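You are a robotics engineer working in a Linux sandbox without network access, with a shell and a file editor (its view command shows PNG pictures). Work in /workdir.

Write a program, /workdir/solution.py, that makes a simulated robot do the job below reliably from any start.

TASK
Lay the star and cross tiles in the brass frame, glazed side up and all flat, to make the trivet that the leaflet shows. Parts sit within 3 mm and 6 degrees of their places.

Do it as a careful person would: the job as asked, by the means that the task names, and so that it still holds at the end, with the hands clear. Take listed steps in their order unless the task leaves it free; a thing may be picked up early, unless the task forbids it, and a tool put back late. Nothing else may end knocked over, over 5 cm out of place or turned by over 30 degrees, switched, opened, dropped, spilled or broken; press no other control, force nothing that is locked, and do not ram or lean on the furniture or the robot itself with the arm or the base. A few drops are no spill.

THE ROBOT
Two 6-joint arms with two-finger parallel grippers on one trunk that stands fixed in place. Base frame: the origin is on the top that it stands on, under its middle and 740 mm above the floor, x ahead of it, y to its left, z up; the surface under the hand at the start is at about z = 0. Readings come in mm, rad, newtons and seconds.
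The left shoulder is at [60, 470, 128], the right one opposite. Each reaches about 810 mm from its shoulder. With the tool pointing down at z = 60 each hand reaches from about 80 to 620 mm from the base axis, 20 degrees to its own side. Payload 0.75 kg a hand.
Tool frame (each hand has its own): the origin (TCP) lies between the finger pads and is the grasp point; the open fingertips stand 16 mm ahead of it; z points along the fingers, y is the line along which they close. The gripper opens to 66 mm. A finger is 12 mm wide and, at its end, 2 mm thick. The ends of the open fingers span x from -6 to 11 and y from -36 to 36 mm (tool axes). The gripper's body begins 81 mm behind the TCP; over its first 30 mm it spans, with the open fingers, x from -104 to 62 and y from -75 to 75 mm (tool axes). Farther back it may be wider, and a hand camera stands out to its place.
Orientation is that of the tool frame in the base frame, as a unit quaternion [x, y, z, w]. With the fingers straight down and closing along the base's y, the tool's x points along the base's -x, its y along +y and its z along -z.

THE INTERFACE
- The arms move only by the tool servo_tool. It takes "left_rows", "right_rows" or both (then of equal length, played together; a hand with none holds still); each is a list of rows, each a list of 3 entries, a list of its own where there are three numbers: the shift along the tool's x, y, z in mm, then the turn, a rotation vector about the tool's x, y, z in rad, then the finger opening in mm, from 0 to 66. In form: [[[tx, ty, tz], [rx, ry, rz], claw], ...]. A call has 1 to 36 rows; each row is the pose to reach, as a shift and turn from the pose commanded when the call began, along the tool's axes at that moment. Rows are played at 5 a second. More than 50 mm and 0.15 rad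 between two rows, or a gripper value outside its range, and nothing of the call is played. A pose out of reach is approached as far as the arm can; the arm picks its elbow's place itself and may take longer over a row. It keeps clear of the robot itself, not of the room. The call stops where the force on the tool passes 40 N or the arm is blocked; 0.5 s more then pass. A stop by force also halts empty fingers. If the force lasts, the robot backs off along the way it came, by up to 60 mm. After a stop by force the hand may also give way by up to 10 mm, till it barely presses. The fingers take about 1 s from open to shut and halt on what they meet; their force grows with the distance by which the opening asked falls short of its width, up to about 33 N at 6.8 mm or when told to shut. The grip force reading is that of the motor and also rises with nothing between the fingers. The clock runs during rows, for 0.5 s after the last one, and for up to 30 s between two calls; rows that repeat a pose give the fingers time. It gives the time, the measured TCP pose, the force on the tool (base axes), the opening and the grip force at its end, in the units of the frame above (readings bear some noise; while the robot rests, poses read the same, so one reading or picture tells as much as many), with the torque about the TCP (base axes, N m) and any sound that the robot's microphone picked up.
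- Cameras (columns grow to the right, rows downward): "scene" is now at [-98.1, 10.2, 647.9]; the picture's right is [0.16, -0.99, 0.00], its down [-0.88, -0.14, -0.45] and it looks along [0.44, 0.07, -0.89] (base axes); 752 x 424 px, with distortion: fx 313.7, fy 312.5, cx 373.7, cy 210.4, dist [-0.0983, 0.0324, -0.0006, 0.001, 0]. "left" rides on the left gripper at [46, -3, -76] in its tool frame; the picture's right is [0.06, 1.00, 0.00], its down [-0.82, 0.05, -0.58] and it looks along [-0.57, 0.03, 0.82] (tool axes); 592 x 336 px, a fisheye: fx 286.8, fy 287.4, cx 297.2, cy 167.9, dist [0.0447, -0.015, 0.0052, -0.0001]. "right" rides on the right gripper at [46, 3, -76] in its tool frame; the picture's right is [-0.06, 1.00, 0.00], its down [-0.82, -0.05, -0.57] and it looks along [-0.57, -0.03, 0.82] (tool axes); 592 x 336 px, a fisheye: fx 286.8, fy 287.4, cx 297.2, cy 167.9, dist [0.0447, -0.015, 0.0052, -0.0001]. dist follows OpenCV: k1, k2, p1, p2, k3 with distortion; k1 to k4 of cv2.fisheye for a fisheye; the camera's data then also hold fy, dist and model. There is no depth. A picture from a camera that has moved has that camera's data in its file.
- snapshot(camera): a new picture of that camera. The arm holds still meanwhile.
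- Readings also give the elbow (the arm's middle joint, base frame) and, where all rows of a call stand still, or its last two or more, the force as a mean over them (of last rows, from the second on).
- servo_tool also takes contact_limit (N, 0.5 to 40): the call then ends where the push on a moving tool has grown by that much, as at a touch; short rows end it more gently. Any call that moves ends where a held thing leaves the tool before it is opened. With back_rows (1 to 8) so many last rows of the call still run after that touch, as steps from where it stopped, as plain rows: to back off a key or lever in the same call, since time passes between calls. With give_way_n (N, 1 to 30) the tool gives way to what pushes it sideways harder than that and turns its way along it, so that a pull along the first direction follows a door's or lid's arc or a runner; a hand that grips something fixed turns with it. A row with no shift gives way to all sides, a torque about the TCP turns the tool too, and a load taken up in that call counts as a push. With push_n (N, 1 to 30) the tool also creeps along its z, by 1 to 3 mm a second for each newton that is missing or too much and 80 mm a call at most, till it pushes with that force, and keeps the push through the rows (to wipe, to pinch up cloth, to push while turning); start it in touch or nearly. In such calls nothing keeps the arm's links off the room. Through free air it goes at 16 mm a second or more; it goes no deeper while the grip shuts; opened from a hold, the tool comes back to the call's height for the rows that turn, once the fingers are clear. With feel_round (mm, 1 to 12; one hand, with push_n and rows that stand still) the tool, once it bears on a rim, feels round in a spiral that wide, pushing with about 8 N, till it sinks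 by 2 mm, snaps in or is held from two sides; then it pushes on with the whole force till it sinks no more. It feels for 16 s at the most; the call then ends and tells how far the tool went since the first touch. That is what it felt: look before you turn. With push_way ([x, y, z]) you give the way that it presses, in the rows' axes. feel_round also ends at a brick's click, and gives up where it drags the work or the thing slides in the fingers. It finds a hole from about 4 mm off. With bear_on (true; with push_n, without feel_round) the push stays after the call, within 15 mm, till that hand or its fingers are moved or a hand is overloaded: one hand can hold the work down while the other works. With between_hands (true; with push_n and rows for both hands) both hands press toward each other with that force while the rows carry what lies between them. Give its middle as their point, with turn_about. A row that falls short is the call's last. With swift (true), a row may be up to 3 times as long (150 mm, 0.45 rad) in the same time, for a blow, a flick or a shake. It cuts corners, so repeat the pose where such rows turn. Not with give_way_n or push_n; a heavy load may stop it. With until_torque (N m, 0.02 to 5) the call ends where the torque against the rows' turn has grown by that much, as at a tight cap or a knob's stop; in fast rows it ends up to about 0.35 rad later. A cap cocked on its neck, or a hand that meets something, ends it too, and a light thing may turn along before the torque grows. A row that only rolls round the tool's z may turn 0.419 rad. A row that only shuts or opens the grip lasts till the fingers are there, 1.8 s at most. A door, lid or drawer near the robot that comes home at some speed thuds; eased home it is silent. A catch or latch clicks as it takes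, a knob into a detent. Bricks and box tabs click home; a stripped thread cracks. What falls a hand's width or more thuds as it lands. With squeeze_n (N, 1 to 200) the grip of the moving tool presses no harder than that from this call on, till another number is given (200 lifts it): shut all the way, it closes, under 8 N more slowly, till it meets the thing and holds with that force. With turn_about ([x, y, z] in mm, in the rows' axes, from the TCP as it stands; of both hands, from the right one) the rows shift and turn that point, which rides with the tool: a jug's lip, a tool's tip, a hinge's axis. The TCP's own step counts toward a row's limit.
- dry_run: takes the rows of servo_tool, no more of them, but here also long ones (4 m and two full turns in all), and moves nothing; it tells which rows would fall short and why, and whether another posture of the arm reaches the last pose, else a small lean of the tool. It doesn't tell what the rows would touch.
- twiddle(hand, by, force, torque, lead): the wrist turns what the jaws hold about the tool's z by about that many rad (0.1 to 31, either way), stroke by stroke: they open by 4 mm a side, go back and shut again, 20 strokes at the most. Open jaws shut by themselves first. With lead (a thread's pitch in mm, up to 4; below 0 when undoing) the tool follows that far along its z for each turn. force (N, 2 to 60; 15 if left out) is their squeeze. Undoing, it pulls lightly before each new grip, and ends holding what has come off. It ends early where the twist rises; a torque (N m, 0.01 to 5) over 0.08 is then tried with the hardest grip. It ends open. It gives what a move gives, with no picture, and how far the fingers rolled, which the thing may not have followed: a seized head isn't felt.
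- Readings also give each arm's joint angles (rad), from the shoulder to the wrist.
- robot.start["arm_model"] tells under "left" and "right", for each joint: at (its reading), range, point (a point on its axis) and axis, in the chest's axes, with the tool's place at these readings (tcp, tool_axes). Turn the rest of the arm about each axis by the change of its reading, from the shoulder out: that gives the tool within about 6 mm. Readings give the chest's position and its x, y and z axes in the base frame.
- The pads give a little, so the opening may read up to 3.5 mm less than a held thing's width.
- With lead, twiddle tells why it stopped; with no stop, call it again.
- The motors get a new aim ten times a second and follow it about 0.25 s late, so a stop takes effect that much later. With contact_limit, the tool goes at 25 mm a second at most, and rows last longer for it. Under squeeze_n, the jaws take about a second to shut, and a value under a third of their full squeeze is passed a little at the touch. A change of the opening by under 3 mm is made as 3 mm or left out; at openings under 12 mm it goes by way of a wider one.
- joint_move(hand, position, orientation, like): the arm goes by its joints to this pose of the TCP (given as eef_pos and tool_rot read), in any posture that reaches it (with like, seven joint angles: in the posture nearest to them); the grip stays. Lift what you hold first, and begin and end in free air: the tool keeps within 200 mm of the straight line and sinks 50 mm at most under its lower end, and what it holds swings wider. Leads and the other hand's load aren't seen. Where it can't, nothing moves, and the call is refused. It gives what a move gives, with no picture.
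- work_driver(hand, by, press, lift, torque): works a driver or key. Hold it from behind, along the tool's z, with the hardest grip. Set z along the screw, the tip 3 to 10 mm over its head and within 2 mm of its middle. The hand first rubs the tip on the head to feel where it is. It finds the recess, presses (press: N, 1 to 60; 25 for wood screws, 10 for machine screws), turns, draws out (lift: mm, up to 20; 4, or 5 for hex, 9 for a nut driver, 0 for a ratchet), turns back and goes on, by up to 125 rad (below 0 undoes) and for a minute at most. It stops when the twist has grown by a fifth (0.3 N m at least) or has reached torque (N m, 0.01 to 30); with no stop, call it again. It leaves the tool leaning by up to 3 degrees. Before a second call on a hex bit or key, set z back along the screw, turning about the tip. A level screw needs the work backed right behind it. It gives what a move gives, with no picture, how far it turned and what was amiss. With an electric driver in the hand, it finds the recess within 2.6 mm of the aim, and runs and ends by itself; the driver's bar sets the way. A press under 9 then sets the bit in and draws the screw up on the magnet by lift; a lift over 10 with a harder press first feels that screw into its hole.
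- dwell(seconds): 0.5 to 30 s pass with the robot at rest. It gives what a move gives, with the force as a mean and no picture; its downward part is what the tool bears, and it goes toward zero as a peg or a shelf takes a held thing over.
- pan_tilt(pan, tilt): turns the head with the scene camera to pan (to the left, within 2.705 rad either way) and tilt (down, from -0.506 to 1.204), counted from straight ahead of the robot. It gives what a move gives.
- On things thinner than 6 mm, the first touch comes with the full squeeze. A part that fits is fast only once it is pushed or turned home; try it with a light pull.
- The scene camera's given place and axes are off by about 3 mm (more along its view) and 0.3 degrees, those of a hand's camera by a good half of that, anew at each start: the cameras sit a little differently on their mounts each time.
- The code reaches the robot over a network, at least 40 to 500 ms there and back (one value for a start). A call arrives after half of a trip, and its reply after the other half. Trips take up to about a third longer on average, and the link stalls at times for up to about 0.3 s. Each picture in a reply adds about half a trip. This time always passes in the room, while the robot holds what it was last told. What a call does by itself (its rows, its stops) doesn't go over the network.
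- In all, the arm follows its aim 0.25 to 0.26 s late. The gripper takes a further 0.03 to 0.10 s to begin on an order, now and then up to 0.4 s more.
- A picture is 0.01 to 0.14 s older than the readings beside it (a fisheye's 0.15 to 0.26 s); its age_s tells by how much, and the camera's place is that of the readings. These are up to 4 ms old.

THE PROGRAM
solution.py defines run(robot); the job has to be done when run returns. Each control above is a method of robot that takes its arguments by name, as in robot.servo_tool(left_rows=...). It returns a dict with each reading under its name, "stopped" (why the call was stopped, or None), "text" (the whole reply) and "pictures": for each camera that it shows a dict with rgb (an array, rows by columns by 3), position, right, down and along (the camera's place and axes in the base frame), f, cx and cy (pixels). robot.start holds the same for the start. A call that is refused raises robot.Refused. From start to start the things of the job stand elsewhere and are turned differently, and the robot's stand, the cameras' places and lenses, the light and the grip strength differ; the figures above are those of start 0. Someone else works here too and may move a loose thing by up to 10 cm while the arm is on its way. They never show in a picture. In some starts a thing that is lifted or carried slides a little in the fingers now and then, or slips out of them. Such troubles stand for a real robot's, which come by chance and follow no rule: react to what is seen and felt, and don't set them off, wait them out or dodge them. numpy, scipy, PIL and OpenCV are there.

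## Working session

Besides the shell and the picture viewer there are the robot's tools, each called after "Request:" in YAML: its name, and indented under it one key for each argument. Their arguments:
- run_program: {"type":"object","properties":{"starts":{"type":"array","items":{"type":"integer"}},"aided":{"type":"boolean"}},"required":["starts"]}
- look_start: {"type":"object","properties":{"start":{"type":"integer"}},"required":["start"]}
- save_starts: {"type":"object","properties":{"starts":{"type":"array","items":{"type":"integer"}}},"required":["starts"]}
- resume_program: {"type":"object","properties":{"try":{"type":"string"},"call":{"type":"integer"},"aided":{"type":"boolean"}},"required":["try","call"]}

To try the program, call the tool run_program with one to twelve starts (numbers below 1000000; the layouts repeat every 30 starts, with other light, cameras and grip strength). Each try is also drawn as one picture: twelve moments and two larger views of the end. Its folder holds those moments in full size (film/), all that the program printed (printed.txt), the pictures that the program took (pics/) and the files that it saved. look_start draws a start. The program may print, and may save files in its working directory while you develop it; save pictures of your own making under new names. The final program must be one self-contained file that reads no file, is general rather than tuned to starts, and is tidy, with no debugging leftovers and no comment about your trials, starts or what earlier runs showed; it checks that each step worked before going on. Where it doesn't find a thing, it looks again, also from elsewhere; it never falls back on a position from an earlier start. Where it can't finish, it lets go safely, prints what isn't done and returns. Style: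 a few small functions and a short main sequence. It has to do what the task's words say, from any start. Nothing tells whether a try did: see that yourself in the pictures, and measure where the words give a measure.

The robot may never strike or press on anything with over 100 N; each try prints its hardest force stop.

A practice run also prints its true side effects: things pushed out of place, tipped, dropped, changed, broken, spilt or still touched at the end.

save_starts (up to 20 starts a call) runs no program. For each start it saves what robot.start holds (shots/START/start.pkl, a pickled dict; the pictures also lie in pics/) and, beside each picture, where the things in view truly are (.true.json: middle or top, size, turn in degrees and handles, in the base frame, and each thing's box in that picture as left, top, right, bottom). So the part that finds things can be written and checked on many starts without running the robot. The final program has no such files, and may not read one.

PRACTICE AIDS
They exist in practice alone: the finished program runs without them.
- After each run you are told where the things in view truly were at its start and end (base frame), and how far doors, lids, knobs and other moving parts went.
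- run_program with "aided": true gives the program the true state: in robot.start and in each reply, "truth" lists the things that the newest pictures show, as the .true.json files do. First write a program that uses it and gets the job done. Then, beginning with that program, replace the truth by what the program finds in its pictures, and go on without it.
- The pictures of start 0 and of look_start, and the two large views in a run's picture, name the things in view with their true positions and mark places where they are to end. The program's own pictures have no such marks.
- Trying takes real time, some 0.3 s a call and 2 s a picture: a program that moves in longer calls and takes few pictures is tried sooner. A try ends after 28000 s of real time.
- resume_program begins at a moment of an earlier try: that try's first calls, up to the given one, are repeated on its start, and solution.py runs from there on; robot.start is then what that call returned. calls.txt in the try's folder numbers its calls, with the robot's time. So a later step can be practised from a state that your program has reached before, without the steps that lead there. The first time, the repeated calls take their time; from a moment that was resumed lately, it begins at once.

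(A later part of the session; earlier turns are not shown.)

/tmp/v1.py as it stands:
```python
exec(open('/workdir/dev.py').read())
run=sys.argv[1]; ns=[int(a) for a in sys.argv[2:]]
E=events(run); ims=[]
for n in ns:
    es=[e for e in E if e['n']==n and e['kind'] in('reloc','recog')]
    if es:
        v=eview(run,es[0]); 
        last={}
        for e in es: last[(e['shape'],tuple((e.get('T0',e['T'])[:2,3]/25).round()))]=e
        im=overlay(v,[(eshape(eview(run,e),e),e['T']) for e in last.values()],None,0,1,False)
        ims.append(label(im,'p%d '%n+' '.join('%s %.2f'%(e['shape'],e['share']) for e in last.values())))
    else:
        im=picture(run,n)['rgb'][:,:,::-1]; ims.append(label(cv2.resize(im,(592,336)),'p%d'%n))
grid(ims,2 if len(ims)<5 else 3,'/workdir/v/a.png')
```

View /workdir/v/a.png

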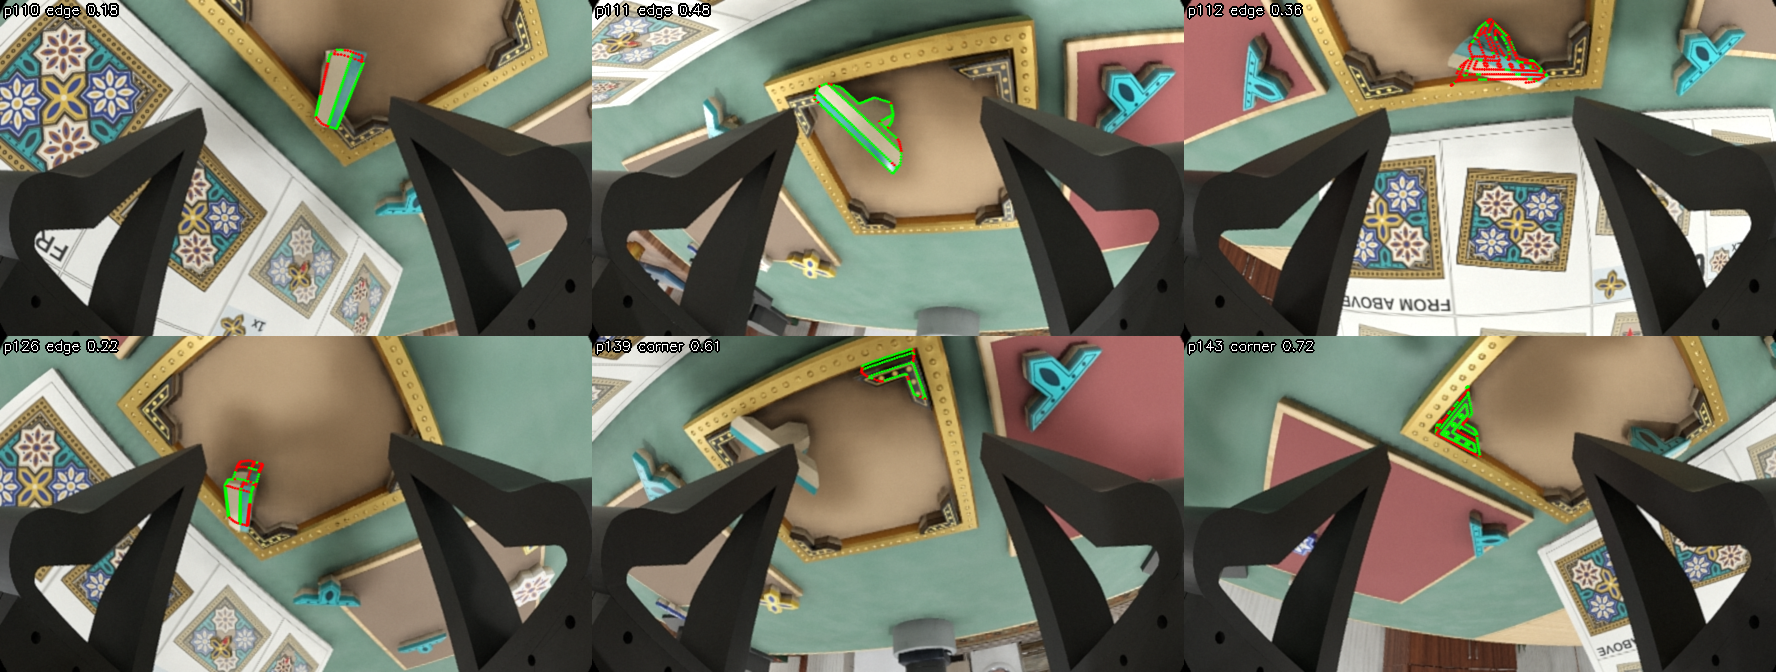

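```bash
cd /workdir && G='TAKE|LAY|SETBACK|SET DOWN|NUDGE|CHECK|ADOPT|PICK OFF|SLIDE|DRAW|PLAN'; echo == 57; grep -E "$G" runs/027_start57/trace.txt | sed -E 's/^ *([0-9]+) c[0-9]+ /\1 /' | cut -c1-130 | awk '$1>440' | head -24; echo == 42;  grep -E "$G" runs/027_start42/trace.txt | sed -E 's/^ *([0-9]+) c[0-9]+ /\1 /' | cut -c1-130 | head -110
```

```text
== 57
464 p55 SET DOWN [ 340. -356.   13.] lean 0 tile tilt 90
502 p59   PLAN [(14, 2, 'r'), (43, 1, None), (80, 0, None), (80, 3, None)]
509 p60   PLAN [(14, 2, 'r'), (43, 1, None), (80, 0, None), (80, 3, None)]
525 p61   PLAN [(14, 2, 'r'), (45, 1, None), (80, 0, None), (80, 3, None)]
525 p61 SLIDE [-120.   20.    0.] unease 874 -> 160 [[643.0, -25.0], [646.0, -15.0]] 46s
525 p61 DRAW left [-27.6  23.1   0. ]
628 p82 SETBACK the hand doesn't come to rest where it should
649 p83   PLAN [(14, 2, 'r'), (47, 1, None), (80, 0, None), (80, 3, None)]
660 p84   PLAN [(14, 2, 'r'), (47, 1, None), (80, 0, None), (80, 3, None)]
681 p85   PLAN [(14, 2, 'r'), (45, 1, None), (80, 0, None), (80, 3, None)]
681 p85 SLIDE [-120.   20.    0.] unease 875 -> 170 [[643.0, -25.0], [646.0, -15.0]] 49s
681 p85 DRAW left [-27.6  23.1   0. ]
787 p107 SETBACK the hand doesn't come to rest where it should
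807 p108   PLAN [(14, 2, 'r'), (51, 1, None), (80, 0, None), (80, 3, None)]
817 p109   PLAN [(14, 2, 'r'), (51, 1, None), (80, 0, None), (80, 3, None)]
838 p110   PLAN [(14, 2, 'r'), (45, 1, None), (80, 0, None), (80, 3, None)]
838 p110 SLIDE [-120.   20.    0.] unease 874 -> 173 [[643.0, -25.0], [646.0, -15.0]] 45s
838 p110 DRAW left [-27.6  23.1   0. ]
943 p132 SETBACK the hand doesn't come to rest where it should
964 p133   PLAN [(14, 2, 'r'), (50, 1, None), (80, 0, None), (80, 3, None)]
974 p134   PLAN [(14, 2, 'r'), (50, 1, None), (80, 0, None), (80, 3, None)]
996 p135   PLAN [(14, 2, 'r'), (45, 1, None), (80, 0, None), (80, 3, None)]
996 p135 SLIDE [-120.   20.    0.] unease 875 -> 187 [[643.0, -25.0], [645.0, -15.0]] 46s
996 p135 DRAW left [-27.6  23.1   0. ]
== 42
222 p19   PLAN [(4, 2, 'r'), (10, 3, 'r'), (14, 1, 'l'), (53, 0, None)]
237 p20   PLAN [(5, 2, 'r'), (14, 1, 'l'), (14, 3, 'r'), (53, 0, None)]
237 p20 TAKE right corner [ 524.8 -251.7   15. ] tilt 5 lean 8 w 8.7 open 22.7 cost 2.0
271 p25 LAY 2 held off [-0.  -1.4  1.3] [-0.1  0.6 -0.5]
327 p35 CHECK 2
335 p36   PLAN [(14, 1, 'l'), (14, 3, 'r'), (53, 0, None)]
351 p37   PLAN [(14, 3, 'r'), (15, 1, 'l'), (80, 0, None)]
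351 p37 SLIDE [-70.  20.   0.] unease 396 -> 80 [[537.0, -35.0], [539.0, -30.0]] 37s
351 p37 DRAW left [-24.4  26.5   0. ]
442 p42   PLAN [(15, 0, 'l'), (17, 1, 'l'), (80, 3, None)]
454 p43   PLAN [(15, 0, 'l'), (17, 1, 'l'), (80, 3, None)]
475 p44   PLAN [(9, 1, 'l'), (42, 0, None), (80, 3, None)]
475 p44 SLIDE [-40.   0.   0.] unease 383 -> 81 [[512.0, -7.0], [512.0, -1.0]] 26s
475 p44 DRAW right [-18.5 -19.9   0. ]
573 p49   PLAN [(6, 3, 'r'), (15, 0, 'l'), (35, 1, None)]
584 p50   PLAN [(7, 3, 'r'), (15, 0, 'l'), (35, 1, None)]
600 p51   PLAN [(7, 3, 'r'), (33, 1, None), (44, 0, None)]
600 p51 SLIDE [0. 0. 0.] unease 104 -> 104 [[480.0, -40.0], [481.0, -34.0]] 31s
600 p51 TAKE right corner [ 466.8 -414.6   15.6] tilt 2 lean 16 w 8.7 open 22.7 cost 2.4
663 p56 LAY 3 held off [-0.3 -0.1 -1.6] [-0.2  3.  -0.2]
730 p68 CHECK 3
740 p69   PLAN [(33, 1, None), (44, 0, None)]
750 p70 TAKE left corner [426.2 142.8  -1.1] tilt 27 lean 24 w 8.7 open 22.7 cost 13.3
846 p92 SETBACK the hand doesn't come to rest where it should
867 p93   PLAN [(15, 0, 'l'), (35, 1, None)]
877 p94   PLAN [(16, 1, 'l'), (44, 0, None)]
877 p94 TAKE left corner [426.3 139.9  -1. ] tilt 13 lean 8 w 8.7 open 22.7 cost 12.0
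916 p102 LAY 1 held off [-1.8 -0.1  1.3] [-0.9  1.4 -0.1]
986 p117   PLAN [(27, 0, 'l')]
986 p117 TAKE left corner [586.7 116.1  17.5] tilt 1 lean 32 w 8.7 open 22.7 cost 22.2
1013 p119 SETBACK the corner tile isn't where it was
1084 p125   PLAN [(16, 0, 'l')]
1090 p126   PLAN [(44, 0, None)]
1101 p127 TAKE left corner [638.3 178.4  17.5] tilt 1 lean 24 w 8.7 open 22.7 cost 13.6
1168 p139 SET DOWN [340.  364.    9.2] lean 24 tile tilt 3
1212 p141   PLAN [(44, 0, None)]
1220 p142 TAKE left corner [334.9 373.6   7. ] tilt 5 lean 0 w 8.7 open 22.7 cost 0.3
1260 p147 SET DOWN [436. 508.   9.] lean 0 tile tilt 1
1303 p150   PLAN [(22, 0, 'l')]
1303 p150 TAKE left corner [442.8 499.7   5.8] tilt 2 lean 32 w 8.7 open 22.7 cost 15.2
1328 p155 LAY 0 held off [-0.7  0.1  0.2] [ 0.6 -0.7  0.2]
1402 p171   PLAN [(6, 6, 'r'), (8, 4, 'l'), (42, 5, None), (46, 7, None)]
1418 p172   PLAN [(6, 6, 'r'), (8, 4, 'l'), (42, 5, None), (46, 7, None)]
1418 p172 TAKE right edge [ 443.6 -326.3   15.3] tilt 2 lean 8 w 18.3 open 32.3 cost 3.6
1469 p183 LAY 6 held off [-0.1 -0.   0. ] [1.  1.  0.5]
1552 p201 CHECK 2
1572 p203   PLAN [(8, 4, 'l'), (42, 5, None), (46, 7, None)]
1572 p203 TAKE left edge [438.3 378.7  12.4] tilt 31 lean 24 w 18.3 open 32.3 cost 5.6
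1612 p208 LAY 4 held off [-0.2 -0.6  1. ] [ 1.5  1.1 -0.1]
1665 p217   PLAN [(42, 5, None), (46, 7, None)]
1679 p218 SETBACK there is no way to take the edge tile
1705 p220   PLAN [(38, 5, None), (80, 7, None)]
1720 p221   PLAN [(37, 5, None), (80, 7, None)]
1736 p222   PLAN [(41, 5, None), (46, 7, None)]
1736 p222 SLIDE [0. 0. 0.] unease 81 -> 81 [[480.0, -40.0], [481.0, -34.0]] 12s
1758 p223 SETBACK there is no way to take the edge tile
1784 p225   PLAN [(38, 5, None), (80, 7, None)]
1799 p226   PLAN [(37, 5, None), (80, 7, None)]
1815 p227   PLAN [(41, 5, None), (46, 7, None)]
1815 p227 SLIDE [0. 0. 0.] unease 82 -> 82 [[481.0, -39.0], [481.0, -34.0]] 10s
1840 p228 SETBACK there is no way to take the edge tile
1866 p230   PLAN [(38, 5, None), (80, 7, None)]
1880 p231   PLAN [(37, 5, None), (80, 7, None)]
1896 p232   PLAN [(41, 5, None), (46, 7, None)]
1896 p232 SLIDE [0. 0. 0.] unease 80 -> 80 [[481.0, -40.0], [481.0, -34.0]] 10s
1917 p233 SETBACK there is no way to take the edge tile
1943 p235   PLAN [(38, 5, None), (80, 7, None)]
1958 p236   PLAN [(37, 5, None), (80, 7, None)]
1974 p237   PLAN [(41, 5, None), (46, 7, None)]
1974 p237 SLIDE [0. 0. 0.] unease 81 -> 81 [[480.0, -40.0], [481.0, -34.0]] 10s
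1995 p238 SETBACK there is no way to take the edge tile
2020 p240   PLAN [(38, 5, None), (80, 7, None)]
2034 p241   PLAN [(37, 5, None), (80, 7, None)]
2050 p242   PLAN [(41, 5, None), (46, 7, None)]
2050 p242 SLIDE [0. 0. 0.] unease 82 -> 82 [[481.0, -39.0], [481.0, -34.0]] 11s
2072 p243 SETBACK there is no way to take the edge tile
2097 p245   PLAN [(38, 5, None), (80, 7, None)]
2112 p246   PLAN [(37, 5, None), (80, 7, None)]
2128 p247   PLAN [(41, 5, None), (46, 7, None)]
2128 p247 SLIDE [0. 0. 0.] unease 81 -> 81 [[480.0, -41.0], [481.0, -34.0]] 10s
2148 p248 SETBACK there is no way to take the edge tile
2173 p250   PLAN [(45, 5, None), (46, 7, None)]
2182 p251 SETBACK there is no way to take the edge tile
2207 p253   PLAN [(38, 5, None), (80, 7, None)]
2221 p254   PLAN [(37, 5, None), (80, 7, None)]
2238 p255   PLAN [(41, 5, None), (46, 7, None)]
2238 p255 SLIDE [0. 0. 0.] unease 81 -> 81 [[482.0, -40.0], [481.0, -34.0]] 11s
2260 p256 SETBACK there is no way to take the edge tile
2286 p258   PLAN [(38, 5, None), (80, 7, None)]
2301 p259   PLAN [(37, 5, None), (80, 7, None)]
2317 p260   PLAN [(42, 5, None), (46, 7, None)]
2317 p260 SLIDE [-10.  30.   0.] unease 84 -> 79 [[480.0, -38.0], [481.0, -35.0]] 10s
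2317 p260 DRAW left [-18.6  23.1   0. ]
2386 p265   PLAN [(41, 7, None), (42, 5, None)]
2396 p266   PLAN [(42, 5, None), (46, 7, None)]
2412 p267   PLAN [(42, 5, None), (46, 7, None)]
2412 p267 SLIDE [0. 0. 0.] unease 83 -> 83 [[474.0, -35.0], [476.0, -29.0]] 9s
2435 p268 SETBACK there is no way to take the edge tile
2459 p270   PLAN [(41, 7, None), (42, 5, None)]
2468 p271 TAKE right edge [ 439.3 -165.    10.7] tilt 24 lean 0 w 18.3 open 32.3 cost 3.8
2504 p276 SET DOWN [ 340. -452.    9.] lean 0 tile tilt 1
2536 p278   PLAN [(15, 7, 'r'), (42, 5, None)]
2544 p279   PLAN [(42, 5, None), (46, 7, None)]
2554 p280 SETBACK there is no way to take the edge tile
2578 p282   PLAN [(15, 7, 'r'), (42, 5, None)]
2592 p283   PLAN [(42, 5, None), (46, 7, None)]
2602 p284 TAKE left edge [630.6 246.1  14.4] tilt 1 lean 24 w 18.3 open 32.3 cost 10.6
2648 p292 SET DOWN [556.  460.    9.2] lean 24 tile tilt 0
2680 p294   PLAN [(12, 5, 'l'), (46, 7, None)]
2688 p295   PLAN [(13, 5, 'l'), (46, 7, None)]
```

```bash
cd /workdir && echo 57; awk '$1>=525 && $1<=628' runs/027_start57/trace.txt | grep -E "glide|miss|reloc" | sed -E 's/^ *([0-9]+) c[0-9]+ /\1 /' | cut -c1-130 | head -34;  echo 42; awk '$1>=770 && $1<=846' runs/027_start42/trace.txt | grep -E "glide|miss|reloc" | sed -E 's/^ *([0-9]+) c[0-9]+ /\1 /' | cut -c1-130 | head -24;  G='TAKE|LAY|SETBACK|SET DOWN|NUDGE|CHECK|ADOPT|PICK OFF|SLIDE|DRAW'; grep -E "$G" runs/027_start42/trace.txt | sed -E 's/^ *([0-9]+) c[0-9]+ /\1 /' | cut -c1-110 | awk '$1>2688'
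```

```text
57
525 p60   glide l 541 to [578.1  36.1  86.7] err [0.4 0.5 0.1] [-0.1  0.1 -0.1] F [-4.5  3.3 -0.1]
525 p61   reloc frame share 0.69 len 2178 moved [  4.8 -11.   -6. ] [ 4.4 -2.7 -3.3] 1.5s
558 p61   glide l 42 to [586.9  52.   48.3] err [ 0.5  1.9 -3. ] [0.3 0.  0.3] F [1.1 0.5 1.5]
561 p62   reloc frame share 0.61 len 2189 moved [-4.9 -3.7 -1.8] [ 0.1  0.  -0.3] 1.4s
566 p62   glide l 46 to [617.2  20.7  38. ] err [-0.1  1.1 -0.2] [ 0.3  0.1 -0. ] F [-5.4  5.2 -0.7]
566 p63   reloc frame share 0.67 len 2415 moved [3.5 2.  1.1] [0.  0.1 0.5] 0.6s
569 p63   glide l 13 to [620.3  22.5  25.2] err [-3.3  0.6 -6.4] [ 0.6  0.6 -0.1] F [-3.2  3.5  0.1]
569 p64   reloc frame share 0.64 len 2813 moved [-1.4 -1.5 -0.3] [-0.1 -0.1 -0.1] 0.5s
569 p64   miss [ 3.1 11.9] release None drift [-5.6 -6.3  0. ]
573 p64   glide l 20 to [618.4  20.3  38.8] err [-0.7 -0.3 -0.7] [-0.2  0.4  0.3] F [ 1.5 -0.7 -2.3]
573 p65   reloc frame share 0.67 len 2466 moved [1.4 1.7 0. ] [ 0.1 -0.   0.2] 0.5s
576 p65   glide l 13 to [618.6  20.8  24.9] err [-0.9  0.4 -3.7] [ 0.6  0.3 -0.3] F [ 0.5 -0.4  0.7]
576 p66   reloc frame share 0.67 len 2875 moved [-1.2 -1.4  0.1] [ 0.1  0.  -0.2] 0.5s
576 p66   miss [ 1. 14.] release None drift [-5.8 -6.9  0. ]
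579 p66   glide l 14 to [617.7  21.1   7.1] err [-0.5  0.5  2.3] [-0.2 -0.2 -0. ] F [-2.2  2.6  3.5]
579 p67   reloc frame share 0.58 len 2737 moved [-0.8 -1.3 -0.1] [-0.1  0.  -0.2] 0.3s
579 p67   miss [2.  2.5] release None drift [-5.7 -7.7  0. ]
583 p67   glide l 29 to [618.5  20.   38.9] err [-0.9  0.3 -2.1] [ 0.5  0.2 -0.2] F [ 1.2 -0.5 -2.6]
583 p68   reloc frame share 0.67 len 2544 moved [1.9 2.7 0.1] [0.1 0.  0.3] 0.6s
586 p68   glide l 12 to [618.6  20.5  25. ] err [-1.  -0.7 -2.3] [0.1 0.6 0.2] F [0.6 1.  2.3]
586 p69   reloc frame share 0.65 len 2926 moved [-0.8 -1.4  0.1] [-0.1  0.  -0.1] 0.5s
586 p69   miss [ 1.1 15.6] release None drift [-5.6 -8.2  0. ]
589 p69   glide l 16 to [617.6  19.9   7. ] err [-0.4  0.4  2.5] [-0.1 -0.1  0.1] F [-3.3  2.7  3.9]
589 p70   reloc frame share 0.59 len 2781 moved [-1.2 -1.3  0.1] [-0.  -0.  -0.1] 0.3s
589 p70   miss [1.1 2.4] release None drift [-6.  -8.4  0. ]
592 p70   glide l 30 to [618.3  19.9  39.1] err [0.7 0.2 0.9] [-0.2  0.1  0.1] F [ 3.5 -3.  -2.6]
592 p71   reloc frame share 0.68 len 2376 moved [ 2.2  2.7 -0.3] [0.1 0.1 0.1] 0.5s
596 p71   glide l 15 to [618.5  20.   24.9] err [-1.3  2.  -5.4] [0.3 0.5 0.1] F [-5.3  4.   0.2]
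596 p72   reloc frame share 0.65 len 2848 moved [-1.8 -1.9 -0. ] [-0.  -0.  -0.1] 0.5s
596 p72   miss [ 2.2 12.6] release None drift [-6.5 -8.5  0. ]
599 p72   glide l 13 to [617.2  22.    6.8] err [ 1.  -0.4  2.5] [-0.   0.   0.1] F [-1.2  0.8  1.1]
599 p73   reloc frame share 0.57 len 2782 moved [-0.5 -0.8 -0.1] [-0.   0.1 -0.1] 0.3s
599 p73   miss [1.5 2.6] release None drift [-6.3 -8.4  0. ]
602 p73   glide l 29 to [618.3  20.   38.8] err [-0.9  0.2 -1. ] [ 0.4  0.2 -0.2] F [ 1.4  0.1 -1.3]
42
770 p71   reloc corner share 0.76 len 414 moved [ 0.6 -0.4 -0.3] [ 0.8 -0.8 -0.2] 0.5s
774 p71   glide l 42 to [427.4 151.   33.5] err [-0.8  0.3 -1. ] [ 0.2 -0.1  0.1] F [0.2 1.1 1.3]
774 p72   reloc corner share 0.65 len 376 moved [-0.2 -0.8 -1. ] [-0.1  0.2 -2.5] 0.2s
778 p72   glide l 14 to [428.7 151.2  18.6] err [-1.1 -1.   0.6] [0.2 0.2 0.3] F [-0.2  0.3  1.1]
778 p73   reloc corner share 0.58 len 434 moved [ 0.7 -0.2 -1.4] [0.2 1.5 0.5] 0.2s
778 p73   miss [ 1.8 21.4] release 4.0 drift [ 1.  -1.8 -0.1]
782 p73   glide l 21 to [429.  152.2  -2.1] err [ 3.7 -4.3 17. ] [-1.2 -1.2 -0.6] F [-6.   4.2 25.9]
782 p74   reloc corner share 0.61 len 425 moved [ 5.  -3.8 -3.1] [ 0.   1.5 -0.7] 0.1s
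782 p74   miss [ 2.1 20. ] release 4.0 drift [ 1.  -1.8 -0.1]
785 p74   glide l 13 to [433.5 146.1  27.5] err [ -1.    2.5 -11.7] [0.8 0.9 0.1] F [-3.5  3.2  0.5]
785 p75   reloc corner share 0.76 len 434 moved [-3.   1.5  3.1] [0.7 2.  2.4] 0.2s
788 p75   glide l 1 to [431.  148.8  16.4] err [-0.   0.4 -0.8] [0.1 0.2 0.3] F [-3.6  3.1 -0.7]
788 p76   reloc corner share 0.69 len 439 moved [-0.4  0.5  1. ] [ 0.8  1.4 -0.4] 0.2s
788 p76   miss [ 0.8 15.9] release 4.0 drift [ 1.  -1.8 -0.1]
792 p76   glide l 16 to [432.  150.8  -0.3] err [-0.1 -2.8 14.9] [-0.7 -0.6 -0.7] F [-6.3  4.4 25.4]
792 p77   reloc corner share 0.60 len 463 moved [ 0.2 -0.7  0.4] [ 1.8  2.2 -0.3] 0.2s
792 p77   miss [ 2.6 14.2] release 4.0 drift [ 1.  -1.8 -0.1]
796 p77   glide l 16 to [430.  147.5  31.1] err [ -1.4   3.3 -13.5] [ 0.8  1.  -0. ] F [-3.   2.3  0.1]
796 p78   reloc corner share 0.79 len 444 moved [-3.3  2.5  1.3] [0.2 3.1 0.2] 0.1s
798 p78   glide l 1 to [427.6 151.4  18. ] err [0.6 0.3 0.6] [ 0.5 -0.2  0. ] F [-3.9  3.4  0.5]
798 p79   reloc corner share 0.75 len 437 moved [ 0.4  0.2 -1.5] [ 0.4  0.8 -0.3] 0.2s
798 p79   miss [ 0.5 17.7] release 4.0 drift [ 1.  -1.8 -0.1]
802 p79   glide l 18 to [429.4 153.4   1. ] err [-1.4 -1.3  7.8] [-0.4  0.3 -0.9] F [-2.9  2.4 18.7]
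802 p80   reloc corner share 0.61 len 499 moved [-0.7 -0.   1.5] [0.3 1.3 0.2] 0.1s
2729 p301 SETBACK the left arm didn't get there: stopped in row 13 (left hand): the held thing left the tool; 
2766 p304 CHECK 2
2786 p306 CHECK 3
2792 p307 CHECK 1
2818 p309 CHECK 0
2824 p310 NUDGE 1 [ 3.6 -0.8 -0. ] [-0.   0.1  2.2]
2896 p330 CHECK 4
2904 p331 NUDGE 1 [-0.5  3.8 -0.2] [0.  0.3 0.4]
2971 p349 CHECK 4
2976 p350 NUDGE 1 [ 3.2 -0.8 -0. ] [-0.  -0.  -0.1]
3067 p374 CHECK 4
3072 p375 NUDGE 1 [-0.6  3.6 -0.2] [ 0.   0.3 -0. ]
3138 p393 CHECK 4
3143 p394 PICK OFF [('corner', '[-57.1  52.8   7. ] h-89.8 t0.0')]
3163 p396 TAKE left corner [422.1   9.   15.6] tilt 1 lean 8 w 45 open 59 cost 38.3
3208 p403 SET DOWN [340.  316.    9.3] lean 9 tile tilt 39
3424 p423 CHECK 2
3439 p425 CHECK 0
3465 p427 TAKE left edge [564.1 475.8  13.7] tilt 91 lean 90 w 14.0 open 28.0 cost -1.5
3508 p435 SET DOWN [436.  484.   12.8] lean 3 tile tilt 87
3555 p439 TAKE right corner [ 585.  -297.4   27.8] tilt 176 lean 147 w 8.7 open 22.7 cost 17.0
3577 p442 SETBACK the corner tile isn't where it was
3711 p455 TAKE right white star [ 609.6 -302.9   16.8] tilt 1 lean 8 w 54 open 66.0 cost 3.5
3754 p462 SET DOWN [ 580.  -500.     9.5] lean 9 tile tilt 1
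3796 p466 TAKE left corner [653.  124.9  30.8] tilt 176 lean 138 w 8.7 open 22.7 cost 25.1
```

```bash
cd /workdir && for r in runs/018_* runs/021_* runs/026_* runs/027_*; do n=$(grep -c NUDGE $r/trace.txt); [ $n -gt 0 ] && echo "$r $(grep NUDGE $r/trace.txt | sed -E 's/.*NUDGE ([0-9]+) \[ *([-0-9.]+) +([-0-9.]+) +([-0-9.]+) *\] \[ *([-0-9.]+) +([-0-9.]+) +([-0-9.]+).*/\1:(\2,\3,\4|\5,\6,\7)/' | tr '\n' ' ')"; done | sed 's/runs\///' | cut -c1-330; awk '$1>=2896 && $1<=3067' runs/027_start42/trace.txt | grep -E "NUDGE|push|seat 1|miss|glide" | sed -E 's/^ *([0-9]+) c[0-9]+ /\1 /' | cut -c1-110 | sed -n 1,48p
```

```text
018_start11 3:(-1.3,-0.7,3.2|1.3,0.8,0.) 
018_start13 3:(0.1,-0.6,3.1|0.5,1.5,-0.2) 7:(2.4,0.6,0.|0.,0.,0.2) 12:(-1.9,-1.8,0.|0.,0.,0.4) 3:(-0.7,2.4,0.|0.,0.,-0.7) 7:(-2.4,-0.8,0.|0.,0.,-0.2) 
018_start22 2:(1.7,2.3,0.|0.,0.,1.9) 2:(1.6,-0.8,0.6|-2.5,-5.4,1.8) 2:(2.9,0.5,0.|0.,0.,-1.9) 2:(1.6,-1.9,2.8|3.3,0.2,-1.1) 
018_start26 0:(-0.4,2.5,0.|0.,0.,-0.2) 2:(0.2,2.4,0.|0.,0.,-0.8) 2:(2.6,-0.8,0.|0.,0.,-0.) 1:(0.7,2.7,0.|0.,0.,-4.) 3:(1.9,2.5,0.|0.,0.,1.4) 
018_start29 4:(2.5,-1.,0.|0.,0.,-0.) 3:(-1.1,-0.,4.4|1.6,-0.6,-0.1) 
018_start49 1:(0.8,2.7,0.|0.,0.,-1.4) 4:(2.6,-1.,0.|0.,0.,-0.) 
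018_start5 0:(2.3,1.4,0.|0.,0.,2.3) 6:(-2.4,-0.8,0.|0.,0.,0.1) 7:(4.7,-1.1,0.|0.,0.,-0.) 
018_start7 1:(-0.1,-1.1,1.3|-3.9,1.2,1.9) 6:(-3.2,-0.6,0.|0.,0.,-0.2) 6:(2.3,-0.7,0.|0.,0.,0.2) 6:(-5.3,2.9,-3.4|29.6,16.7,-0.4) 
021_start10 0:(2.4,0.4,-0.|0.,0.,3.4) 
021_start14 2:(2.9,0.4,-0.2|0.,0.,1.3) 
021_start16 9:(1.4,-2.4,0.7|-0.,-0.,0.2) 3:(-5.4,-4.9,0.2|-0.,0.,0.2) 
021_start28 6:(-4.4,1.2,0.|0.,-0.1,-2.8) 6:(2.5,-0.2,0.1|-0.,0.,1.1) 
021_start38 0:(2.1,1.3,-0.3|-0.,-0.,-0.9) 1:(0.8,2.7,0.1|-0.3,0.3,-5.) 
026_start10 0:(3.,-0.7,-0.2|0.,-0.,0.1) 8:(-1.5,1.9,0.6|-0.1,-0.1,-1.1) 
026_start12 7:(-2.5,-0.5,-0.1|-0.,-0.,0.6) 7:(-2.4,-0.6,-0.1|0.,0.,0.7) 
026_start27 2:(4.6,-0.6,-0.2|-0.,0.,-0.) 2:(2.6,-0.8,-0.1|-0.,-0.,-0.1) 3:(2.4,0.6,-0.|0.,0.,-1.4) 2:(3.,-0.8,-0.1|-0.,-0.,-0.) 4:(2.8,2.7,0.2|0.2,0.4,-6.7) 3:(1.5,3.7,0.|0.,-0.1,3.) 7:(0.2,2.6,-0.1|0.,0.,-1.8) 3:(2.1,3.3,-0.|0.,0.,3.1) 3:(5.7,0.6,-0.2|0.1,-0.1,7.) 
027_start12 3:(0.8,1.3,-0.|-0.,-0.,4.8) 7:(0.8,3.7,-0.1|0.,0.1,-2.7) 3:(2.4,-0.6,0.|0.,0.,3.3) 
027_start27 6:(-2.7,-1.,0.1|0.,0.,-0.1) 
027_start42 1:(3.6,-0.8,-0.|-0.,0.1,2.2) 1:(-0.5,3.8,-0.2|0.,0.3,0.4) 1:(3.2,-0.8,-0.|-0.,-0.,-0.1) 1:(-0.6,3.6,-0.2|0.,0.3,-0.) 
027_start60 0:(1.9,1.5,0.|0.,0.,-0.4) 6:(1.1,4.1,-0.1|-0.,-0.,2.2) 3:(0.8,0.5,-0.|-0.,0.,4.1) 7:(-2.4,-0.8,0.1|-0.,-0.,-0.1) 
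027_start62 3:(3.5,-0.6,-0.|-0.,-0.,1.2) 
027_start64 0:(2.9,-0.3,0.1|-0.,-0.,1.3) 1:(0.2,0.9,-0.1|0.1,-0.2,-4.8) 1:(0.5,0.6,-0.|-0.,0.,-4.3) 1:(0.7,0.5,-0.|-0.,0.,-4.2) 2:(2.2,1.3,0.|-0.,-0.,0.4) 
027_start65 2:(3.4,1.9,-0.3|-0.,-0.,-0.8) 2:(-0.6,7.3,0.2|0.1,0.,0.3) 2:(-1.,7.2,-0.|0.,-0.,0.4) 
027_start66 1:(1.9,2.3,-0.|-0.1,0.,1.5) 
027_start69 3:(-1.1,-4.5,0.1|0.,-0.,-0.5) 9:(5.,-3.7,8.7|12.,-9.8,-7.8) 7:(3.,0.5,0.|0.,0.,-1.5) 
027_start70 6:(4.2,2.8,-0.1|-0.,0.,1.7) 7:(6.8,-2.2,6.4|-21.1,-0.1,-1.3) 7:(6.,1.7,-0.|-0.,-0.,-4.6) 
027_start74 2:(2.,1.3,-0.|-0.,-0.,0.2) 2:(2.4,1.2,-0.|0.,-0.,0.3) 7:(-4.9,2.,-0.1|-0.,-0.,2.7) 
2896 p330   seat 1 True [-0.5  3.8 -0.2] [0.  0.3 0.4]
2901 p330   glide l 17 to [409.1  19.3  75. ] err [ 0.3 -0.2 -1.8] [-0.3 -0.   0. ] F [ 1.8 -1.8 -2.8]
2904 p330   glide l 48 to [459.4  29.6  73.2] err [-0.4  0.6  0.6] [ 0.2 -0.  -0.1] F [-3.8  4.8  0.1]
2904 p331 NUDGE 1 [-0.5  3.8 -0.2] [0.  0.3 0.4]
2910 p331   glide l 33 to [424.4  36.8  70.8] err [-0.1  0.1 -1.1] [ 0.3  0.1 -0.1] F [ 5.8 -4.8  0.2]
2910 p332   seat 1 True [-0.5  3.7 -0. ] [0.  0.  0.4]
2915 p333   seat 1 True [-0.6  3.6 -0. ] [0.  0.  0.5]
2920 p333   glide l 25 to [426.3  25.6  49. ] err [ 1.7 -0.3  0.6] [-0.  -0.2 -0.2] F [-3.3  4.1  1.1]
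2920 p334   seat 1 True [-0.6  3.7 -0.1] [0.  0.  0.5]
2925 p334   glide l 15 to [424.7  25.3  34.9] err [ 0.7 -0.5 -0.2] [ 0.1 -0.3 -0.1] F [-2.2  1.8  0.3]
2925 p335   seat 1 True [-0.6  3.6 -0.1] [0.  0.  0.6]
2925 p335   miss [ 0.8 10.5] release 0.5 drift [-2.7 -0.3  0. ]
2929 p335   glide l 10 to [425.4  24.8  24.3] err [-0.4 -0.4  0.1] [-0.3  0.   0.1] F [-0.3  0.3  0.7]
2929 p336   seat 1 True [-0.6  3.6 -0. ] [-0.   0.   0.7]
2929 p336   miss [ 1.  -0.2] release 0.5 drift [-2.6 -0.2  0. ]
2932 p336   push [-0. -0. -4.] moved [ 0.2 -0.6 -0.8] F [-1.3  1.8  2.4]
2932 p337   seat 1 True [ 0.2  3.9 -0. ] [0.  0.  0.3]
2934 p337   push [-2.  0. -0.] moved [ 0.4 -0.7 -0.4] F [ 1.9  0.1 10.1]
2934 p338   seat 1 True [ 0.8  4.2 -0.1] [0.  0.  0.3]
2937 p338   push [-2.   0.3 -0. ] moved [-0.  -0.1  0.1] F [ 4.3 -1.7  9.3]
2937 p339   seat 1 True [ 0.8  4.1 -0. ] [-0.   0.   0.4]
2940 p339   push [-2.   0.3 -0. ] moved [-0.4  1.9 -0.3] F [ 4.6 -1.9  8.6]
2940 p340   seat 1 True [-1.1  3.8  1.6] [-0.6 -5.8  0.6]
2943 p340   push [-1.9 -0.6 -0. ] moved [-0.   1.   0.3] F [ 5.1 -2.1  8. ]
2943 p341   seat 1 True [-1.3  3.8  1.7] [-0.8 -9.6  0.2]
2945 p341   push [-1.9 -0.7 -0. ] moved [-0.3  0.3 -0.1] F [ 4.4 -1.7  5.7]
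2945 p342   seat 1 True [-1.2  3.5  2. ] [ -0.8 -12.7   0.1]
2948 p342   push [-1.8 -0.8 -0. ] moved [-0.2  0.1 -0.1] F [ 6.4 -2.7  7.9]
2948 p343   seat 1 True [-0.9  3.3  1.8] [ -0.7 -14.7   0. ]
2951 p343   push [-1.9 -0.6 -0. ] moved [-1.2  0.8 -0.4] F [ 6.3 -2.1  5.8]
2951 p344   seat 1 True [-1.   2.8  2.1] [ -0.5 -14.8  -0.1]
2953 p344   push [-1.8 -0.8 -0. ] moved [-0.5 -0.1  0.2] F [ 6.1 -2.7  6.6]
2953 p345   seat 1 True [-0.9  2.2  1.9] [ -0.4 -15.    0. ]
2956 p345   push [-1.8 -0.8 -0. ] moved [-0.9 -0.2  0.1] F [ 7.1 -2.7  7.3]
2956 p346   seat 1 True [-0.8  1.5  1.8] [ -0.3 -14.8   0.2]
2959 p346   push [-1.7 -1.  -0. ] moved [-0.9 -0.2 -0.2] F [ 5.1 -0.2  8.5]
2959 p347   seat 1 True [-0.4  0.8  1.9] [ -0.2 -14.9   0.1]
2962 p347   push [-1.7 -1.  -0. ] moved [-1.3 -0.8 -0.1] F [ 6.8 -3.3  9.1]
2962 p348   seat 1 True [-0.1 -0.8  1.9] [ -0.  -14.8   0.4]
2964 p348   push [ 2.  -0.2  0. ] moved [-0.4  0.   0.1] F [1.1 2.  4.1]
2968 p348   glide l 35 to [419.6  25.6  57.7] err [-1.7 -1.3 -0.2] [ 0.   0.1 -0.3] F [ 0.8 -1.7 -2.2]
2971 p349   seat 1 True [ 3.2 -0.8 -0. ] [-0.  -0.  -0.1]
2976 p349   glide l 36 to [455.8  33.6  71.3] err [1.  0.2 2.7] [-0.1 -0.1  0. ] F [-0.5 -0.9 -2.2]
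2976 p350 NUDGE 1 [ 3.2 -0.8 -0. ] [-0.  -0.  -0.1]
2982 p350   glide l 33 to [420.   32.9  70.7] err [-0.1  1.3 -3. ] [0.6 0.  0.2] F [0.  0.9 0.2]
2982 p351   seat 1 True [ 3.2 -0.9 -0. ] [ 0.   0.  -0.1]
2987 p352   seat 1 True [ 3.2 -0.9 -0. ] [ 0.   0.  -0.1]
2992 p352   glide l 33 to [410.5   8.9  48.4] err [ 1.4  0.3 -0.2] [ 0.1 -0.1 -0.1] F [-3.8  4.3 -0.6]
```

```bash
cd /workdir && export OMP_NUM_THREADS=1 OPENBLAS_NUM_THREADS=1 && awk '$1>=3163 && $1<=3430' runs/027_start42/trace.txt | grep -vE "glide|push|TRUE|SURVEY" | sed -E 's/^ *([0-9]+) c[0-9]+ /\1 /' | cut -c1-130 | head -48; python3 /tmp/v1.py 027_start42 74 80 401 402 403 421
```

```text
3163 p396   reloc frame share 0.78 len 1655 moved [ 0.8 -0.6  0.8] [-0.4  0.1  0.2] 0.9s
3163 p396   reloc edge face share 0.93 len 228 moved [ 0.   0.1 -0. ] [ 0.   0.  -0.1] 0.2s
3163 p396   reloc edge face share 0.93 len 227 moved [-0.1  0.3  0.3] [0.6 0.2 0. ] 0.1s
3163 p396   seat 4 True [-0.9  0.5 -0. ] [-0.  -0.   2.4]
3163 p396   free spot 10.0 1.1s
3163 p396   free spot 10.0 1.1s
3163 p396   free spot 10.7 1.0s
3163 p396 TAKE left corner [422.1   9.   15.6] tilt 1 lean 8 w 45 open 59 cost 38.3
3178 p396   grip 59 gap 59.1 force 0.0
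3178 p397   reloc corner share 0.82 len 473 moved [-0.3  0.4 -0.5] [0.  2.5 0.3] 0.5s
3182 p398   reloc corner share 0.76 len 685 moved [-0.4 -0.  -0.2] [-1.1 -4.2 -0.3] 0.2s
3186 p399   reloc corner share 0.74 len 758 moved [-0.6  0.1  0.8] [-0.2 -0.  -0.3] 0.2s
3186 p399   miss [3.  8.5] release 0.5 drift [-2.4  0.1  0. ]
3190 p400   reloc corner share 0.74 len 655 moved [ 0.4 -0.2 -0.2] [ 0.3 -0.2  0.2] 0.2s
3194 p401   reloc corner share 0.77 len 737 moved [-0.3  0.  -0.1] [-1.5  0.4 -0.1] 0.2s
3194 p401   miss [ 0.7 10.4] release 0.5 drift [-2.3  0.1  0. ]
3197 p402   reloc corner share 0.78 len 813 moved [-0.4  0.   0.6] [1.8 1.  0.2] 0.1s
3197 p402   miss [ 0.8 -0.9] release 0.5 drift [-2.4  0.1  0. ]
3205 p402   grip 0 gap 21.6 force 24.3
3208 p403   reloc corner share 0.30 len 98 moved [ 2.2 -2.8  0.1] [-1.3  0.  -0.4] 0.1s
3208 p403   reloc corner share 0.40 len 381 moved [ 0.3  0.2 -0.7] [-0.2 -0.1 -0.1] 0.0s
3208 p403   reloc corner share 0.41 len 407 moved [ 0.2  0.3 -0.6] [ 0.1 -1.  -0.4] 0.0s
3208 p403   reloc corner share 0.43 len 194 moved [-0.5 -0.6  1.7] [ 0.   0.6 -0.2] 0.0s
3208 p403   reloc corner share 0.41 len 276 moved [-0.3  1.3 -1.5] [0.9 1.  2.3] 0.0s
3208 p403 SET DOWN [340.  316.    9.3] lean 9 tile tilt 39
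3217 p404   reloc corner share 0.00 len 291 moved [ 2.6 -1.9  0.1] [0.  0.1 0.1] 0.1s
3217 p404   reloc corner share 0.00 len 0 moved [0. 0. 0.] [0. 0. 0.] 0.0s
3217 p404   reloc corner share 0.00 len 0 moved [-2.4  3.4 -1.3] [-0.2 -0.3 -1.4] 0.0s
3217 p404   reloc corner share 0.23 len 31 moved [-0.3  0.6 -0.2] [-0.1  0.1  0.2] 0.0s
3217 p404   reloc corner share 0.02 len 89 moved [ 0. -0.  0.] [ 0.  0. -0.] 0.0s
3234 p404   grip 16.0 gap 16.0 force 0.1
3240 p404   grip 66.0 gap 65.5 force 0.1
3246 p405   recog 1 [326.6 296.4  10. ] ('corner', array([340.8, 318.7,   9.9]), 78) share 0.00 0.1s
3255 p406   recog 2 [326.6 296.4  10. ] ('corner', array([302.4, 279.5,  -2.8]), 82) share 0.00 0.3s
3270 p407   recog 3 [326.6 296.4  10. ] ('corner', array([359.1, 316.2,   2.9]), 78) share 0.00 0.7s
3289 p409   recog 1 [ 306. -438.   13.] ('edge', array([ 341.3, -455.8,    8.9]), 5) share 0.88 0.1s
3292 p410   recog 1 [ 304. -438.   13.] ('corner', array([ 326.6, -460.7,   13.4]), 68) share 0.36 0.1s
3301 p411   recog 2 [ 304. -438.   13.] ('corner', array([ 330.6, -440.5,    5.3]), 83) share 0.30 0.4s
3316 p412   recog 3 [ 304. -438.   13.] ('corner', array([ 332.4, -448.5,    5.8]), 83) share 0.26 0.7s
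3336 p414   recog 1 [ 572. -396.   13.] ('edge', array([ 604.6, -413.6,   15.7]), 171) share 0.42 0.1s
3344 p415   recog 2 [ 572. -396.   13.] ('corner', array([ 583.3, -410.3,   -7.6]), 71) share 0.26 0.3s
3358 p416   recog 3 [ 572. -396.   13.] ('corner', array([ 594.9, -405. ,   18.1]), 168) share 0.24 0.8s
3378 p418   recog 1 [634. 130.  13.] ('edge', array([662.1, 127.7,  22.4]), 15) share 0.40 0.1s
3384 p419   recog 2 [634. 130.  13.] ('edge', array([663.9, 123.3,  20.8]), 15) share 0.41 0.4s
3394 p420   recog 3 [634. 130.  13.] ('edge', array([664.5, 129. ,  18.7]), 14) share 0.39 1.0s
3409 p421   recog 1 [ 566. -288.   13.] ('corner', array([ 586.4, -304.9,   29.8]), 171) share 0.39 0.1s
3415 p422   recog 2 [ 566. -288.   13.] ('corner', array([ 599.9, -302.9,   31.3]), 170) share 0.38 0.4s
3424 p423   recog 3 [ 566. -288.   13.] ('corner', array([ 585. , -297.4,   27.8]), 176) share 0.39 0.9s
```

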